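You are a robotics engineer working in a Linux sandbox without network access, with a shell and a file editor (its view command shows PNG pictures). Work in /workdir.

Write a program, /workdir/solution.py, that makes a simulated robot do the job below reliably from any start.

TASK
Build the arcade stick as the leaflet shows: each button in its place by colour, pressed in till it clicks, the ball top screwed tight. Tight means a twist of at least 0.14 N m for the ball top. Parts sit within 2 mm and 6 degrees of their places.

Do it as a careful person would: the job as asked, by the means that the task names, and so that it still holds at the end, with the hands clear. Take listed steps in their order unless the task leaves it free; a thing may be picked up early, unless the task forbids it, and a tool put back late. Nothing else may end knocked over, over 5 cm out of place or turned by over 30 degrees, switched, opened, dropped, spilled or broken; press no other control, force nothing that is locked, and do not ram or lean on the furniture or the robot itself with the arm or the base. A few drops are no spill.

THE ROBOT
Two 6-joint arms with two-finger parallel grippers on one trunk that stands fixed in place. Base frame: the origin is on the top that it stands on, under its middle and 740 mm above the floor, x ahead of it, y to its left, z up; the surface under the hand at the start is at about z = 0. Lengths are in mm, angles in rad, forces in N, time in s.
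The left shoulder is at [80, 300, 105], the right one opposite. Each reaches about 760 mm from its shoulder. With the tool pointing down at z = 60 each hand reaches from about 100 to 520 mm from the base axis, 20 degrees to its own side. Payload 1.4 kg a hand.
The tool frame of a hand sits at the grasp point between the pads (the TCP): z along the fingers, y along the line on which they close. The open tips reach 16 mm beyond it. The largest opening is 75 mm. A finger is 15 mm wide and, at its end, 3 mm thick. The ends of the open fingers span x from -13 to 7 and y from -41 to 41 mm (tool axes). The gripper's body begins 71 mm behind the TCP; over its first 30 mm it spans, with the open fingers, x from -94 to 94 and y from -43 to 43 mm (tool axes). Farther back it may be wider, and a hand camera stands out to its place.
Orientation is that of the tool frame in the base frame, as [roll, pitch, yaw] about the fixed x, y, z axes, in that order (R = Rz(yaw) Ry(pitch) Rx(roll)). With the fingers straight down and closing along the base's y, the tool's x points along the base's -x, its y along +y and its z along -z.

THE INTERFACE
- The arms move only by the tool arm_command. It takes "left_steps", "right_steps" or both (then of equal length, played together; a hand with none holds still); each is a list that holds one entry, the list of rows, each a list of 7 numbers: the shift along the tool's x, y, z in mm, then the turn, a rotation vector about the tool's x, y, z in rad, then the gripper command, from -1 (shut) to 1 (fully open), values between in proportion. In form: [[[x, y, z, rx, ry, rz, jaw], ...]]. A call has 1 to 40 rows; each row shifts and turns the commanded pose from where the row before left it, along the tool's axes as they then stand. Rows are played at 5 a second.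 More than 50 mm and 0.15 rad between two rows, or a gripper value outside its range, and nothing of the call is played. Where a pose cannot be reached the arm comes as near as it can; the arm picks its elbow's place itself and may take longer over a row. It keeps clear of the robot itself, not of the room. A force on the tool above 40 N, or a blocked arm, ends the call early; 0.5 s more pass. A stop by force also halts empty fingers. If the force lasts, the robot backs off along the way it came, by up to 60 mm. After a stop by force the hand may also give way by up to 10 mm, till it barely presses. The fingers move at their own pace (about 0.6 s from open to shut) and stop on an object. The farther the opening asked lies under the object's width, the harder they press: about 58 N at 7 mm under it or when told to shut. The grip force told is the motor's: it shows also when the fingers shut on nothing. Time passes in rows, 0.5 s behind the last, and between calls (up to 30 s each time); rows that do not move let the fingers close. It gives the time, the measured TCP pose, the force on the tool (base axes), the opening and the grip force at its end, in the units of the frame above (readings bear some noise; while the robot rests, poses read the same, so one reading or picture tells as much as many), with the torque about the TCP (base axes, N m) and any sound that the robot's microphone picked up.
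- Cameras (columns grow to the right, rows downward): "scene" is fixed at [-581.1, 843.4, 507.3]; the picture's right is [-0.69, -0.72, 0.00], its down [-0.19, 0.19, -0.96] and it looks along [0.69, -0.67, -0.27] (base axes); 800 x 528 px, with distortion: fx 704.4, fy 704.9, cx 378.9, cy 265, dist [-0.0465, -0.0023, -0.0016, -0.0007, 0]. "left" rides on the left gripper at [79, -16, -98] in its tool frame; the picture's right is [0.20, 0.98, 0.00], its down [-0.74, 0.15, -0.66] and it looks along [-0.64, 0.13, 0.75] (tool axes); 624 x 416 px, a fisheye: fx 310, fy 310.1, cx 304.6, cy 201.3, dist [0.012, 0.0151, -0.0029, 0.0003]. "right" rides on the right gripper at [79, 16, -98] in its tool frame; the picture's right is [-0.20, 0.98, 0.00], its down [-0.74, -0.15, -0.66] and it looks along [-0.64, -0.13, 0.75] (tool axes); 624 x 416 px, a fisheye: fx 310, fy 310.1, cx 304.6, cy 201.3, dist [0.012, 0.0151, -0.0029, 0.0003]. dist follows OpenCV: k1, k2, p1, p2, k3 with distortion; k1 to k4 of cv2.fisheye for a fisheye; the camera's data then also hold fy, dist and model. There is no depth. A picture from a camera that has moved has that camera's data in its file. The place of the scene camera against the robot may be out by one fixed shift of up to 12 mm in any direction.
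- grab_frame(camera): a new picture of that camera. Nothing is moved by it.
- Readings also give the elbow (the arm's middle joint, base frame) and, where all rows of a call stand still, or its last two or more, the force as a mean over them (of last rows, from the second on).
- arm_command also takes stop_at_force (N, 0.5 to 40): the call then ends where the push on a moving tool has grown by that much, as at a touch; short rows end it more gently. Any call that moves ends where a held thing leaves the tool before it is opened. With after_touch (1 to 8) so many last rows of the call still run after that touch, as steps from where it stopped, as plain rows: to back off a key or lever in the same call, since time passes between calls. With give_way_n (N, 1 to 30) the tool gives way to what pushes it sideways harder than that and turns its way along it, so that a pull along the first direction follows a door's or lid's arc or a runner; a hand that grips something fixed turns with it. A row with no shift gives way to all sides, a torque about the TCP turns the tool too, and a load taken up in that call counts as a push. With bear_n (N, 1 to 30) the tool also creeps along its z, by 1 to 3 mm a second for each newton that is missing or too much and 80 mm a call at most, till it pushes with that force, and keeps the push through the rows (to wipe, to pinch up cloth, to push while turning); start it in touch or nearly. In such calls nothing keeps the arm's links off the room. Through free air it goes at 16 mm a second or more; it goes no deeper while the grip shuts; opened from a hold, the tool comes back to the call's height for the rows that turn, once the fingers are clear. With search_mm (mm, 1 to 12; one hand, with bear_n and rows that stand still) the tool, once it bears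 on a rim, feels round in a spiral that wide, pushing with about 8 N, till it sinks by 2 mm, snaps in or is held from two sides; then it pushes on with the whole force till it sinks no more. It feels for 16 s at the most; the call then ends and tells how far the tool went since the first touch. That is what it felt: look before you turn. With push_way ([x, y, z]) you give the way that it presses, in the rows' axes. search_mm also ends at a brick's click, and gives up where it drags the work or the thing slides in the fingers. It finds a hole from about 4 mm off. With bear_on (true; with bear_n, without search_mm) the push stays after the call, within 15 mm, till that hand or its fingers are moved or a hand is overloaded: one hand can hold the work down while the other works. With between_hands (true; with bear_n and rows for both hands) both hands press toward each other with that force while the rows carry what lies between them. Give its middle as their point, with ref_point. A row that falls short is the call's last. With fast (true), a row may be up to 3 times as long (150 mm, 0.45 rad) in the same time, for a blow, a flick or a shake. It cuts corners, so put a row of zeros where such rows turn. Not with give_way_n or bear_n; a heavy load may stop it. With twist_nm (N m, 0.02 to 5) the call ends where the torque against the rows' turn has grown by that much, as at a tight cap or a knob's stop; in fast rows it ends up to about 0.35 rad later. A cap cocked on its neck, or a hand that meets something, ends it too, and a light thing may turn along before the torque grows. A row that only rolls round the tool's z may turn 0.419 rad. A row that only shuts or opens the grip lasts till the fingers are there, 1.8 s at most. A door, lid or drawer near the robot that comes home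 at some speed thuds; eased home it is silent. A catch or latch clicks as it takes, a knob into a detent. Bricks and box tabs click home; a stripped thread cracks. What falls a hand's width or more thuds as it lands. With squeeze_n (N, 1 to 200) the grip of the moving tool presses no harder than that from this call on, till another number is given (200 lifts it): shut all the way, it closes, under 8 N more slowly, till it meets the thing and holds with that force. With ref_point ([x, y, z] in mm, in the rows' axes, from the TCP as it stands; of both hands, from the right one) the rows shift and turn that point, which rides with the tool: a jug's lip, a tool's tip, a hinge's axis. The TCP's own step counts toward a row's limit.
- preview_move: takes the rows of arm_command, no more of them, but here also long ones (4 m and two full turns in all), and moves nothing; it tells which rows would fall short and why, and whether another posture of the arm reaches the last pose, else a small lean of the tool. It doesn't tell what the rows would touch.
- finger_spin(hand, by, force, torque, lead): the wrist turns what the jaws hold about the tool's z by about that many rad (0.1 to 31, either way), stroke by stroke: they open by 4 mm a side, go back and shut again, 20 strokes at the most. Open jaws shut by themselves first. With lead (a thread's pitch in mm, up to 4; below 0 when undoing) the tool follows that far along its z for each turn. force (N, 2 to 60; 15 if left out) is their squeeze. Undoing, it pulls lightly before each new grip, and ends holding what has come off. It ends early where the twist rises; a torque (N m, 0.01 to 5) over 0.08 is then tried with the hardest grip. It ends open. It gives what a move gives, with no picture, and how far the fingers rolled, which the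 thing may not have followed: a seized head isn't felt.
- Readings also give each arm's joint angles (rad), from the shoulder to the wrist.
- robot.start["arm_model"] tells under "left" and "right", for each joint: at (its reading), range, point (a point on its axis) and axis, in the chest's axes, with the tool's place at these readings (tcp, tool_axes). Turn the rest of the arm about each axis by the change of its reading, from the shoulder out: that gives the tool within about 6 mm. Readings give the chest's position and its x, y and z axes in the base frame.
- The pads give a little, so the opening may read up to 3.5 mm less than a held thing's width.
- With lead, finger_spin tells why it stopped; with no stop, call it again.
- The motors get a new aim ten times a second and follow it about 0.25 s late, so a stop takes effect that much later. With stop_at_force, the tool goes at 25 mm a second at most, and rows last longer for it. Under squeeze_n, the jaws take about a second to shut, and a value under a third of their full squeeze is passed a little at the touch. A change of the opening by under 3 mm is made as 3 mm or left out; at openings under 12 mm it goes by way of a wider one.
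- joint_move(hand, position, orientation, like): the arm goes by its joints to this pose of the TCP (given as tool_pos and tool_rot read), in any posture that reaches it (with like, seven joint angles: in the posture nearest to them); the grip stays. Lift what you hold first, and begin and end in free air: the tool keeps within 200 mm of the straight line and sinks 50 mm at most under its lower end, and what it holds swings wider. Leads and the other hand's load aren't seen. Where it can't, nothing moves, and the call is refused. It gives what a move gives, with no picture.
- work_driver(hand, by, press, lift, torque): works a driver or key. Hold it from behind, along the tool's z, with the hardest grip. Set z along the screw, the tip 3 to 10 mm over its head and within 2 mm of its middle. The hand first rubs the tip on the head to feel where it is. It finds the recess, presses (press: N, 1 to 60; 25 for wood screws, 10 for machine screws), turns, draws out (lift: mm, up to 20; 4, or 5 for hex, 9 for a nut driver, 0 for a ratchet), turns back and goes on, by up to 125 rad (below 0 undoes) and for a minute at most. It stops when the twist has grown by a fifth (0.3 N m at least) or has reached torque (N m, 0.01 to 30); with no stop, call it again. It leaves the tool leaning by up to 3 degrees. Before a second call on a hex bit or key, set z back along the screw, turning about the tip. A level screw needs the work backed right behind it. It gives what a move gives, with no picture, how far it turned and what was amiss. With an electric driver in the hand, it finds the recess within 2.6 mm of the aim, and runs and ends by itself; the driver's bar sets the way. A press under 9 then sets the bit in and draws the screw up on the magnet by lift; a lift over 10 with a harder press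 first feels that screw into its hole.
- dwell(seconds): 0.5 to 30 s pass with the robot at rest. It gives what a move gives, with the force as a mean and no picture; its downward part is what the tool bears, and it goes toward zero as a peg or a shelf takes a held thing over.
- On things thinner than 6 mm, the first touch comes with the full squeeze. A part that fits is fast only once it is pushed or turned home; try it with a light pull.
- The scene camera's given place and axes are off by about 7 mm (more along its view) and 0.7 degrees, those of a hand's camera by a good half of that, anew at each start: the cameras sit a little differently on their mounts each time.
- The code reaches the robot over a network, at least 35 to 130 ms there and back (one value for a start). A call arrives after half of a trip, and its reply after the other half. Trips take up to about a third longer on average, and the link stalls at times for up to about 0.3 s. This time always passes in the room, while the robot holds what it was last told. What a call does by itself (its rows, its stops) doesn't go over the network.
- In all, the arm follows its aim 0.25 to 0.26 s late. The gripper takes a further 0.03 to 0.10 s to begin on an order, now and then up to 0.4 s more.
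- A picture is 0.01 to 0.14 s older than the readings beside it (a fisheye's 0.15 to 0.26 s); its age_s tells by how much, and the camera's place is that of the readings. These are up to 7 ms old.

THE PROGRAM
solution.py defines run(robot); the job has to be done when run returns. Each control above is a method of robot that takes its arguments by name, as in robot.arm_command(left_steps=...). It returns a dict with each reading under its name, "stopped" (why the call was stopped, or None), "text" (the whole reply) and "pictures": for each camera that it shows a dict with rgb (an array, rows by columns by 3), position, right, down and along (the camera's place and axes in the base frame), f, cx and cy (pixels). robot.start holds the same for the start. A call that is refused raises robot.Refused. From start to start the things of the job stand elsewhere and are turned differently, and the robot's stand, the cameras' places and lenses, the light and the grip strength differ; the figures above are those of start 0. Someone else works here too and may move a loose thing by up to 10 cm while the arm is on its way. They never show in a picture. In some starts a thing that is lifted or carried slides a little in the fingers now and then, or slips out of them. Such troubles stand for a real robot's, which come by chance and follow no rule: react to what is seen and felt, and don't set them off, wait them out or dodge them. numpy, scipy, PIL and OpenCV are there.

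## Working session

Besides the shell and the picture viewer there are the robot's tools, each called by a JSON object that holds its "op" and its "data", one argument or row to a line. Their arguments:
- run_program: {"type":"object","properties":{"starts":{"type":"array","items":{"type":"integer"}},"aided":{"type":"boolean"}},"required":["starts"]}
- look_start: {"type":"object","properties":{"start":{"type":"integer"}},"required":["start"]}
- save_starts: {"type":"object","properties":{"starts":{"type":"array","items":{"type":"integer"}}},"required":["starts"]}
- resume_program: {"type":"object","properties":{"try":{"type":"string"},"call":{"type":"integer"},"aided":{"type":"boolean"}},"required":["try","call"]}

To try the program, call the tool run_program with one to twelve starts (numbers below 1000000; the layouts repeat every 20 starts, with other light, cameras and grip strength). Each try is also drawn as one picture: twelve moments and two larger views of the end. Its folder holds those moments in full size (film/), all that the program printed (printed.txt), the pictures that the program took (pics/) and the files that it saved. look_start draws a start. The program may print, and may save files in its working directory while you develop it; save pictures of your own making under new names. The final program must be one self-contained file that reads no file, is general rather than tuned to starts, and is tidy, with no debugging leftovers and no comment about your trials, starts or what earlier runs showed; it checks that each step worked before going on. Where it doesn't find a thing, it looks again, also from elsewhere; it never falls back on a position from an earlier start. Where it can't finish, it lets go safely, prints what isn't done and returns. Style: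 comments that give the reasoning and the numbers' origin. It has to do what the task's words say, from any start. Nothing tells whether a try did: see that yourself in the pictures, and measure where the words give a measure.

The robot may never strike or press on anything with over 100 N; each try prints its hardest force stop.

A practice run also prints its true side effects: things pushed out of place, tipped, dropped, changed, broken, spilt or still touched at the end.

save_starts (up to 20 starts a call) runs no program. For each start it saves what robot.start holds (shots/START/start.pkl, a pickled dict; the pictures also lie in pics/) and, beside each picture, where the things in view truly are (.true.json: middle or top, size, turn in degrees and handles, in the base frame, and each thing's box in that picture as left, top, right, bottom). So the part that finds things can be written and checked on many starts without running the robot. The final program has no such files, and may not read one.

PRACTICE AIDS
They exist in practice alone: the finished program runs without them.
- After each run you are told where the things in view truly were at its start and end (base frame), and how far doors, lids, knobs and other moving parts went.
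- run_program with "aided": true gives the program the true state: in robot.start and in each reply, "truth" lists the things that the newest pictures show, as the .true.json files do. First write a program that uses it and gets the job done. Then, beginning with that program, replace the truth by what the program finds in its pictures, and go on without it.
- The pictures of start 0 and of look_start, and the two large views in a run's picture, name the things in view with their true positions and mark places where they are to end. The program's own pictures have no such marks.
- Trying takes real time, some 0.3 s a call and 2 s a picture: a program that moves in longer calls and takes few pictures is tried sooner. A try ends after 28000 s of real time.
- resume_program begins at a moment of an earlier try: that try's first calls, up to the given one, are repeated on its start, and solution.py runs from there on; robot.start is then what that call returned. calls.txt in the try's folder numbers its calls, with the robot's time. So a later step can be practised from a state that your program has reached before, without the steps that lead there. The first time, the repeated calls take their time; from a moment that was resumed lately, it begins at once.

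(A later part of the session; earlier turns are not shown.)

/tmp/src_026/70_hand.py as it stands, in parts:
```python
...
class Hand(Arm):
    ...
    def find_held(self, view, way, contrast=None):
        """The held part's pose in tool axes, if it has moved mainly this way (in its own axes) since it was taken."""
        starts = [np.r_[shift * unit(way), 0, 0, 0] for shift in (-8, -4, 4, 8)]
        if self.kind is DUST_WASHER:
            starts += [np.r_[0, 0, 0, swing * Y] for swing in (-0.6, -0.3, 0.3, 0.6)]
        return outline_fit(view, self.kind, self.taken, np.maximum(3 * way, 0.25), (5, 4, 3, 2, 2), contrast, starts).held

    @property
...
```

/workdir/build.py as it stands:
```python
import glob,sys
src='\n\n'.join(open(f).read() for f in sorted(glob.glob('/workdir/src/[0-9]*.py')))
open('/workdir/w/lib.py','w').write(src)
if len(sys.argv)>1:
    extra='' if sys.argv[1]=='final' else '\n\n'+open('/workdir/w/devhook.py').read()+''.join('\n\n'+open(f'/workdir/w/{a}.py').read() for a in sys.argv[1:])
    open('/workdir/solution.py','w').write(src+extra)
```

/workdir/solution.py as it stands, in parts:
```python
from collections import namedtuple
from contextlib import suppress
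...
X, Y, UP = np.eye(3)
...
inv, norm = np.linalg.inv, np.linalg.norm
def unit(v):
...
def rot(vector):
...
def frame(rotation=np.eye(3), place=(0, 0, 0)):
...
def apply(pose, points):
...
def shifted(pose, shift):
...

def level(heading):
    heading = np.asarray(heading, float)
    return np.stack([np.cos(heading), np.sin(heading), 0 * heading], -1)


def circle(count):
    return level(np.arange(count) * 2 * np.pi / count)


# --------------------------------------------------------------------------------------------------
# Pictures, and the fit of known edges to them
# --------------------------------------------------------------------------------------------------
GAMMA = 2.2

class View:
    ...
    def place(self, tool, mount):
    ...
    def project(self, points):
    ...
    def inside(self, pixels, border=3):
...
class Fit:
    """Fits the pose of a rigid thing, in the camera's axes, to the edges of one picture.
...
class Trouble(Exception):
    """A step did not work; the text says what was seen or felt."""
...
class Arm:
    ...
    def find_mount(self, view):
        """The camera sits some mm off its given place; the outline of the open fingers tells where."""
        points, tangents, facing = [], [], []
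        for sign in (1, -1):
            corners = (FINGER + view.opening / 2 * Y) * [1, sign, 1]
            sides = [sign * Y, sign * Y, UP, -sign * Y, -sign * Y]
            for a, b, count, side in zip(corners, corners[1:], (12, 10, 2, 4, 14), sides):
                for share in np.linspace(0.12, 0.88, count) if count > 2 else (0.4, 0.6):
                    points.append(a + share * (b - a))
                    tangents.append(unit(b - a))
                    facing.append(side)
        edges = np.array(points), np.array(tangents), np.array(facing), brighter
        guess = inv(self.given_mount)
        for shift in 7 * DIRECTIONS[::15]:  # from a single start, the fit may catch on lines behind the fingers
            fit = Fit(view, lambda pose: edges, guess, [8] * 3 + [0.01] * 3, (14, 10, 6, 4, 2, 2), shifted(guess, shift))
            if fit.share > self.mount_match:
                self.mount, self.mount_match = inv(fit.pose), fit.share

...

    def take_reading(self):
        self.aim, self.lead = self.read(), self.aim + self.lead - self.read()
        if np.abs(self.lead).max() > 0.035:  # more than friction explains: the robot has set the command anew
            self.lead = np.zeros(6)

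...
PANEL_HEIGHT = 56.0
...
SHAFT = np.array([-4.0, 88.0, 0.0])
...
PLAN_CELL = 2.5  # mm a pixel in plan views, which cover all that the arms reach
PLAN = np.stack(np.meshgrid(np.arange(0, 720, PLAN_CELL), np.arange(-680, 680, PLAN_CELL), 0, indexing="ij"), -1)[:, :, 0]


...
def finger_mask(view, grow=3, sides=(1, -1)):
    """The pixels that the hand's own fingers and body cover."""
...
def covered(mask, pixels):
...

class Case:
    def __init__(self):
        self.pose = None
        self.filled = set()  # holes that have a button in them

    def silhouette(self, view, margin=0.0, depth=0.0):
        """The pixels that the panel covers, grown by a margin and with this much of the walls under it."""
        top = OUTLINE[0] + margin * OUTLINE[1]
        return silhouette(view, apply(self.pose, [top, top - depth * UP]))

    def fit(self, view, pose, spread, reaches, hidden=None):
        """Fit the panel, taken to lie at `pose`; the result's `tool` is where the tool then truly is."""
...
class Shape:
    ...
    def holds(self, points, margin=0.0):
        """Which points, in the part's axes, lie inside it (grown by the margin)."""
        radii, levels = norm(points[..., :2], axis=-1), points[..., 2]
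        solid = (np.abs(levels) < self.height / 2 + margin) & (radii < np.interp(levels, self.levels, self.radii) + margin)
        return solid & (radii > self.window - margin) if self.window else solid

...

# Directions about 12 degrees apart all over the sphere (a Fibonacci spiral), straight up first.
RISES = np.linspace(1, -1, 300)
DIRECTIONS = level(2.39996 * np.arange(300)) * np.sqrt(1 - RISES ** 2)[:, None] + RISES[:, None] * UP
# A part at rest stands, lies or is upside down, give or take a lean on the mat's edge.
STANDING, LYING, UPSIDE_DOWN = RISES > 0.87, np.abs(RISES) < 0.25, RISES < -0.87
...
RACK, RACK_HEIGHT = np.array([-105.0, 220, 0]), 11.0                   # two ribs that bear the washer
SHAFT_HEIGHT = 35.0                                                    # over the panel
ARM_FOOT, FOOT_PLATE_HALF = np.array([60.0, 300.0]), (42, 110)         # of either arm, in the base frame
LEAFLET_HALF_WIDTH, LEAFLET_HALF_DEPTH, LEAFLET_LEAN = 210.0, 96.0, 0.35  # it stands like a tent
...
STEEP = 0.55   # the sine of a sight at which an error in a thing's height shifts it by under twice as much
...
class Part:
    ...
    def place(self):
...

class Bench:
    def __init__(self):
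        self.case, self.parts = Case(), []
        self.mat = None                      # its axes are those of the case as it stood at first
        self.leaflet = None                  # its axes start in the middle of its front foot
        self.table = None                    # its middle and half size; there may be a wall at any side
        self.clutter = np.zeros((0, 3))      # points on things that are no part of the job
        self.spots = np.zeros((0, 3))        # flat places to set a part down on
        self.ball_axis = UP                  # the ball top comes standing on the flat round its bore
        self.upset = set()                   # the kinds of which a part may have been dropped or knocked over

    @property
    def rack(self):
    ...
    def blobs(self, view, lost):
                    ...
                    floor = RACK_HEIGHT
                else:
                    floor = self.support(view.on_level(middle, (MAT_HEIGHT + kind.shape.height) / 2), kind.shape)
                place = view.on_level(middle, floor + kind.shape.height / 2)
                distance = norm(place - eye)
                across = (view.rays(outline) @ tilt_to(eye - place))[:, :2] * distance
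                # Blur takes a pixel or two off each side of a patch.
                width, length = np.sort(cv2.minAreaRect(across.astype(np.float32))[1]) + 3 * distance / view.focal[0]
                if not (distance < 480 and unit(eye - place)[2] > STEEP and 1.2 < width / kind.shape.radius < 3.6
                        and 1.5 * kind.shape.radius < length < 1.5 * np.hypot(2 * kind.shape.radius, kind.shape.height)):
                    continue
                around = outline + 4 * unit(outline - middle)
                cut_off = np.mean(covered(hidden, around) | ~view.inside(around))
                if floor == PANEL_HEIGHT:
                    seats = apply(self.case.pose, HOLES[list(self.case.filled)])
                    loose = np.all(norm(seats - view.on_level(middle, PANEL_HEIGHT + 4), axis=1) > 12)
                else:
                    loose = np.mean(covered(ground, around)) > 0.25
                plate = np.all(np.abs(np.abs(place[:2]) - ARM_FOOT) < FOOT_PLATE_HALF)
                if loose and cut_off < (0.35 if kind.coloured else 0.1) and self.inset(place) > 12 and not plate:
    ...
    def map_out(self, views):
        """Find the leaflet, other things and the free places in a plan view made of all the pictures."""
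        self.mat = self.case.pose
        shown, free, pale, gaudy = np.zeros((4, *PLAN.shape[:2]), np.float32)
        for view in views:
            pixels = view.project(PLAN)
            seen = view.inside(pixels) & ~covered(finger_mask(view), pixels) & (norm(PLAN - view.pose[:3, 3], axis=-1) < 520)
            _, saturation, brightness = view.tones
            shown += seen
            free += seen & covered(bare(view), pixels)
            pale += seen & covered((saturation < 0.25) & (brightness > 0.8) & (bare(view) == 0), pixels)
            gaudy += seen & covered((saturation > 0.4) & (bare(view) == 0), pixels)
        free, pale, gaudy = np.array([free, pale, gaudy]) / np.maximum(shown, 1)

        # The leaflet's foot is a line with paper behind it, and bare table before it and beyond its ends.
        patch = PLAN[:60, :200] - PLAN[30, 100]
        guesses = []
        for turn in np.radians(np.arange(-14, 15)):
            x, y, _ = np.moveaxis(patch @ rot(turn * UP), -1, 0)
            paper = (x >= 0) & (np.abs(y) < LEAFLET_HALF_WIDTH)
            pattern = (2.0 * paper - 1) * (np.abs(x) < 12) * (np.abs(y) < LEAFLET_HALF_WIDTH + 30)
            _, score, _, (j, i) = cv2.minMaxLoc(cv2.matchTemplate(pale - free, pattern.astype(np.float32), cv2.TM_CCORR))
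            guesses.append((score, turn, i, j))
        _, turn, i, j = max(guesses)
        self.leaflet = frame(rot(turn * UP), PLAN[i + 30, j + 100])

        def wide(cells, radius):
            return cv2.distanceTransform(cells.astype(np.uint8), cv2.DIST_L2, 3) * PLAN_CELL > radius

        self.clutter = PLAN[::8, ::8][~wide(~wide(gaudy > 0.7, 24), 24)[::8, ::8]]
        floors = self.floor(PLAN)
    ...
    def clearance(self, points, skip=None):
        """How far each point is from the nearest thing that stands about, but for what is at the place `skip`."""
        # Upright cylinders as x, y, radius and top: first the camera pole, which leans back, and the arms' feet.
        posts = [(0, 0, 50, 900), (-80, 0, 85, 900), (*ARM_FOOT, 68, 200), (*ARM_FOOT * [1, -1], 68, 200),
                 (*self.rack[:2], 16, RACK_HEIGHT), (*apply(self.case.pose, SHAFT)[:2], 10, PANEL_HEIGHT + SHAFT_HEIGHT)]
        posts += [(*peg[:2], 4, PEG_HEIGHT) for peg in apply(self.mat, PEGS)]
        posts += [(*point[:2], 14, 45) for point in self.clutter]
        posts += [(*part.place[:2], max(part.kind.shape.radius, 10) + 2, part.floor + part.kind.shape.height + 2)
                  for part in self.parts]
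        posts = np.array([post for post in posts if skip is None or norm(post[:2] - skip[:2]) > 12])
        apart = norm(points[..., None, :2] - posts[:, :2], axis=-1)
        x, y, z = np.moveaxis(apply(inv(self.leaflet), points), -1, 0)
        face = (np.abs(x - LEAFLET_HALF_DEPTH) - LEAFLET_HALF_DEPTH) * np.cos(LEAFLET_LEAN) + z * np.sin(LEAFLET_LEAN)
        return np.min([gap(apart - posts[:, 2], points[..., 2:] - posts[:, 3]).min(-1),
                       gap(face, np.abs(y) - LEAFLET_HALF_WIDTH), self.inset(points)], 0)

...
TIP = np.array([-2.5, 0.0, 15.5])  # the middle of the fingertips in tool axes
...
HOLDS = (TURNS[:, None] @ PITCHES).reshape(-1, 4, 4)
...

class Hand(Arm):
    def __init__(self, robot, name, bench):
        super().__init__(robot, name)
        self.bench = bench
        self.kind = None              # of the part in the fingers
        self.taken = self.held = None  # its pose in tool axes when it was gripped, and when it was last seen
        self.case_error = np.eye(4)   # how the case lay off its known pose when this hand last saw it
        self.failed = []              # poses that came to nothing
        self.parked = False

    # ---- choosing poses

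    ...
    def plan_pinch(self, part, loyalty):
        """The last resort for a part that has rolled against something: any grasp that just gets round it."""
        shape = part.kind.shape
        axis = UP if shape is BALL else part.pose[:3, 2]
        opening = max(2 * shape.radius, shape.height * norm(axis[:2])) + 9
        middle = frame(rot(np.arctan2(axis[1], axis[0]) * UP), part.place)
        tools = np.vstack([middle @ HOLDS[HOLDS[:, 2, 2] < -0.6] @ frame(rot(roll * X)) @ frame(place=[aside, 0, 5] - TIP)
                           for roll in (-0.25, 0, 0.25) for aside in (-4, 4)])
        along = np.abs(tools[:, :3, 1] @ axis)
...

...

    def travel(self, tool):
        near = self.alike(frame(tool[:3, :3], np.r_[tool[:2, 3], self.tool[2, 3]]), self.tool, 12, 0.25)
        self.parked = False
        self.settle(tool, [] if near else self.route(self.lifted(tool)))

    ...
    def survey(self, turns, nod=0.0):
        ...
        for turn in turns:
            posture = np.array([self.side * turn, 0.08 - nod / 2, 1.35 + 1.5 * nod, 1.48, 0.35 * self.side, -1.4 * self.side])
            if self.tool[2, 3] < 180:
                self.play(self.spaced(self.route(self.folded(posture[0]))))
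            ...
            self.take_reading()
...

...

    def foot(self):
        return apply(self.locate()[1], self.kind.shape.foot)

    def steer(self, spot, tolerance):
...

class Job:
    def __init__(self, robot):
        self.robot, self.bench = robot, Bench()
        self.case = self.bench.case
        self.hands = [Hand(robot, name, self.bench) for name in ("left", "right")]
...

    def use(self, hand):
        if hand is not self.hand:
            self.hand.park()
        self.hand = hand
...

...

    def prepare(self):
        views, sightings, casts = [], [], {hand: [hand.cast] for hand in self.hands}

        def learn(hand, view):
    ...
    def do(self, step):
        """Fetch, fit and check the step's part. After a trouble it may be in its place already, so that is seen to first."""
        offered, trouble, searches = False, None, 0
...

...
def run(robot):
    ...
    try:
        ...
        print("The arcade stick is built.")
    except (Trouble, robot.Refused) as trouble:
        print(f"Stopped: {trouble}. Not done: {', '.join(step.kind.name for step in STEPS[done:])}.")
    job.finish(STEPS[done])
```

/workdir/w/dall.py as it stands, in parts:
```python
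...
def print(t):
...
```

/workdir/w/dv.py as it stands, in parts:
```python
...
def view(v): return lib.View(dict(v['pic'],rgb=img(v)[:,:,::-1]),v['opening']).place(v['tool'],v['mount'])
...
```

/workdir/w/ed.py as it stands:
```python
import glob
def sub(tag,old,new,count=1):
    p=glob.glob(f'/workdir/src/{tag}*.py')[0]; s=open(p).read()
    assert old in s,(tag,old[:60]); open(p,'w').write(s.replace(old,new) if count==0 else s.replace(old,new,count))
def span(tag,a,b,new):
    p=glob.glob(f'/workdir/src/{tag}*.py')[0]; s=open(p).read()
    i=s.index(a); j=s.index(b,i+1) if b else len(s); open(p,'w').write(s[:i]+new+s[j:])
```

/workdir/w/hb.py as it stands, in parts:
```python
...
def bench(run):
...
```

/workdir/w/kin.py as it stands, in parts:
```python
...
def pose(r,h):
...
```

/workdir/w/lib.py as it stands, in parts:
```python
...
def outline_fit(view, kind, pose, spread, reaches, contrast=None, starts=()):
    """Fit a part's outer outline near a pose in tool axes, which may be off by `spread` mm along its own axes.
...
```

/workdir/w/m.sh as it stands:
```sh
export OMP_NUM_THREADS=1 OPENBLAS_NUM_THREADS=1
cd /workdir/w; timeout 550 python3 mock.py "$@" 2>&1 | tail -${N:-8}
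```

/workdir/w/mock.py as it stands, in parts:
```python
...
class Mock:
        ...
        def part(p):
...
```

```bash
cd /workdir/w; cat > e_.py <<'E'
from ed import *
sub('10','from collections import namedtuple','''"""Builds the arcade stick: ten snap-in buttons by colour, then the shaft's sleeve, dust washer and ball top.

The arms are soft and their readings are several mm off, while the parts fit to half a mm. So:

1. Each hand camera finds its own place from the fingers. Each arm is then calibrated against the print on
   the case's panel, and the same pictures map the table and the loose parts on it.
2. For each step, a part is chosen and measured again from close by till the hand stands right over it.
   One that cannot go to its seat as it is held (a lying one, say) is set down and taken anew.
3. The held part is steered by pictures that show both it and the panel, so the arm's errors drop out.
   It is lowered by feel, let go, and looked for in its place.
4. A button is pressed till it is heard to snap. The ball is screwed down till it is seen to be home and
   the twist read at rest is well over what the task asks for.

A step that fails raises Trouble. What is held is then put down, or else the table is looked over again,
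and the step begins anew.
"""
from collections import namedtuple''')
sub('50','''# Directions about 12 degrees apart all over the sphere (a Fibonacci spiral), straight up first.
RISES = np.linspace(1, -1, 300)
DIRECTIONS = level(2.39996 * np.arange(300)) * np.sqrt(1 - RISES ** 2)[:, None] + RISES[:, None] * UP
''','')
sub('10','''    return level(np.arange(count) * 2 * np.pi / count)
''','''    return level(np.arange(count) * 2 * np.pi / count)


# Directions about 12 degrees apart all over the sphere (a Fibonacci spiral), straight up first.
RISES = np.linspace(1, -1, 300)
DIRECTIONS = level(2.39996 * np.arange(300)) * np.sqrt(1 - RISES ** 2)[:, None] + RISES[:, None] * UP
''')
sub('10','''def level(heading):
''','''def level(heading):
    """The level unit vectors with these headings."""
''')
sub('30','''            fit = Fit(view, lambda pose: edges, guess, [8] * 3 + [0.01] * 3, (14, 10, 6, 4, 2, 2), shifted(guess, shift))
''','''            fit = Fit(view, lambda _: edges, guess, [8] * 3 + [0.01] * 3, (14, 10, 6, 4, 2, 2), shifted(guess, shift))
''')
sub('40','''PLAN = np.stack(np.meshgrid(np.arange(0, 720, PLAN_CELL), np.arange(-680, 680, PLAN_CELL), 0, indexing="ij"), -1)[:, :, 0]
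''','''PLAN = np.arange(0, 720, PLAN_CELL)[:, None, None] * X + np.arange(-680, 680, PLAN_CELL)[:, None] * Y
''')
sub('50','''        solid = (np.abs(levels) < self.height / 2 + margin) & (radii < np.interp(levels, self.levels, self.radii) + margin)
''','''        outer = np.interp(levels, self.levels, self.radii)
        solid = (np.abs(levels) < self.height / 2 + margin) & (radii < outer + margin)
''')
sub('60','''                if not (distance < 480 and unit(eye - place)[2] > STEEP and 1.2 < width / kind.shape.radius < 3.6
                        and 1.5 * kind.shape.radius < length < 1.5 * np.hypot(2 * kind.shape.radius, kind.shape.height)):
                    continue
''','''                radius, diagonal = kind.shape.radius, np.hypot(2 * kind.shape.radius, kind.shape.height)
                sized = 1.2 * radius < width < 3.6 * radius and 1.5 * radius < length < 1.5 * diagonal
                if not (sized and distance < 480 and unit(eye - place)[2] > STEEP):
                    continue
''')
sub('60','''            pixels = view.project(PLAN)
            seen = view.inside(pixels) & ~covered(finger_mask(view), pixels) & (norm(PLAN - view.pose[:3, 3], axis=-1) < 520)
''','''            pixels, near = view.project(PLAN), norm(PLAN - view.pose[:3, 3], axis=-1) < 520
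            seen = near & view.inside(pixels) & ~covered(finger_mask(view), pixels)
''')
sub('60','''            pattern = (2.0 * paper - 1) * (np.abs(x) < 12) * (np.abs(y) < LEAFLET_HALF_WIDTH + 30)
            _, score, _, (j, i) = cv2.minMaxLoc(cv2.matchTemplate(pale - free, pattern.astype(np.float32), cv2.TM_CCORR))
''','''            pattern = np.float32(2 * paper - 1) * (np.abs(x) < 12) * (np.abs(y) < LEAFLET_HALF_WIDTH + 30)
            _, score, _, (j, i) = cv2.minMaxLoc(cv2.matchTemplate(pale - free, pattern, cv2.TM_CCORR))
''')
sub('60','''        posts = [(0, 0, 50, 900), (-80, 0, 85, 900), (*ARM_FOOT, 68, 200), (*ARM_FOOT * [1, -1], 68, 200),
                 (*self.rack[:2], 16, RACK_HEIGHT), (*apply(self.case.pose, SHAFT)[:2], 10, PANEL_HEIGHT + SHAFT_HEIGHT)]
''','''        posts = [(0, 0, 50, 900), (-80, 0, 85, 900), (*ARM_FOOT, 68, 200), (*ARM_FOOT * [1, -1], 68, 200),
                 (*apply(self.case.pose, SHAFT)[:2], 10, PANEL_HEIGHT + SHAFT_HEIGHT),
                 (*self.rack[:2], 16, RACK_HEIGHT)]
''')
sub('70','''        tools = np.vstack([middle @ HOLDS[HOLDS[:, 2, 2] < -0.6] @ frame(rot(roll * X)) @ frame(place=[aside, 0, 5] - TIP)
''','''        holds = middle @ HOLDS[HOLDS[:, 2, 2] < -0.6]
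        tools = np.vstack([holds @ frame(rot(roll * X)) @ frame(place=[aside, 0, 5] - TIP)
''')
sub('70','''            posture = np.array([self.side * turn, 0.08 - nod / 2, 1.35 + 1.5 * nod, 1.48, 0.35 * self.side, -1.4 * self.side])
''','''            posture = np.r_[turn * self.side, 0.08 - nod / 2, 1.35 + 1.5 * nod, 1.48, np.r_[0.35, -1.4] * self.side]
''')
sub('80','''"""Fetch, fit and check the step's part. After a trouble it may be in its place already, so that is seen to first."""''','''"""Fetch, fit and check the step's part; after a trouble, first see whether it is in its place already."""''')
sub('80','''    def use(self, hand):
''','''    def use(self, hand):
        """Go on with this hand; only one is over the work at a time."""
''')
sub('80','''    def prepare(self):
''','''    def prepare(self):
        """Find the cameras' mounts, the case and the arms' errors, and map the bench."""
''')
sub('80','''    except (Trouble, robot.Refused) as trouble:
        print(f"Stopped''','''    except Exception as trouble:  # whatever it is, the hands have to let go and get clear
        print(f"Stopped''')
sub('40','''class Case:
    def''','''class Case:
    """The case: where it stands, and how its panel is found in a picture."""

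    def''')
sub('60','''class Bench:
    def''','''class Bench:
    """All that has been seen of the table and the things on it."""

    def''')
sub('70','''class Hand(Arm):
    def''','''class Hand(Arm):
    """An arm that knows the bench and the part in its fingers."""

    def''')
sub('80','''class Job:
    def''','''class Job:
    """The leaflet's steps, each done by the hand that is best placed for it."""

    def''')
sub('70','''    def travel(self, tool):
''','''    def travel(self, tool):
        """Go to a tool pose: up and over, unless it is about right above or below."""
''')
sub('70','''    def foot(self):
''','''    def foot(self):
        """Where a new picture shows the held part's foot, in case axes."""
''')
sub('30','''    def take_reading(self):
''','''    def take_reading(self):
        """Take the motors to be where they read; what they lag behind their command counts as its lead."""
''')
E
python3 e_.py; cd ..; python3 build.py final; awk 'length>120{print FILENAME":"FNR": "length}' src/*.py; python3 /tmp/unused.py; wc solution.py; grep -n -i "trial\|start [0-9]\|earlier\|run [0-9]" solution.py; N=6 sh w/m.sh 3
```

```text
src/70_hand.py:273: 122
def run
attrs set()
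  2002  14389 110761 solution.py
    a=L.Arm(types.SimpleNamespace(start=s.s0),h); a.find_mount(s.s0['pictures'][h])
                                                  ~~~~~~~~~~~~^^^^^^^^^^^^^^^^^^^^^
  File "/workdir/w/lib.py", line 365, in find_mount
    corners = (FINGER + view.opening / 2 * Y) * [1, sign, 1]
                        ^^^^^^^^^^^^
AttributeError: 'dict' object has no attribute 'opening'
```

```bash
cd /workdir; sed -n 273p src/70_hand.py; cd w; sed -i "s/a.find_mount(s.s0\['pictures'\]\[h\])/a.find_mount(L.View(s.s0['pictures'][h],75.))/" mock.py; cat > e_.py <<'E'
from ed import *
sub('70','''        return outline_fit(view, self.kind, self.taken, np.maximum(3 * way, 0.25), (5, 4, 3, 2, 2), contrast, starts).held
''','''        spread = np.maximum(3 * way, 0.25)
        return outline_fit(view, self.kind, self.taken, spread, (5, 4, 3, 2, 2), contrast, starts).held
''')
E
python3 e_.py; cd ..; python3 build.py final; N=6 sh w/m.sh 3
```

```text
        return outline_fit(view, self.kind, self.taken, np.maximum(3 * way, 0.25), (5, 4, 3, 2, 2), contrast, starts).held
The arcade stick is built.
MOCK 3 undone [] sim 706s pics 131 cpu 50s
```

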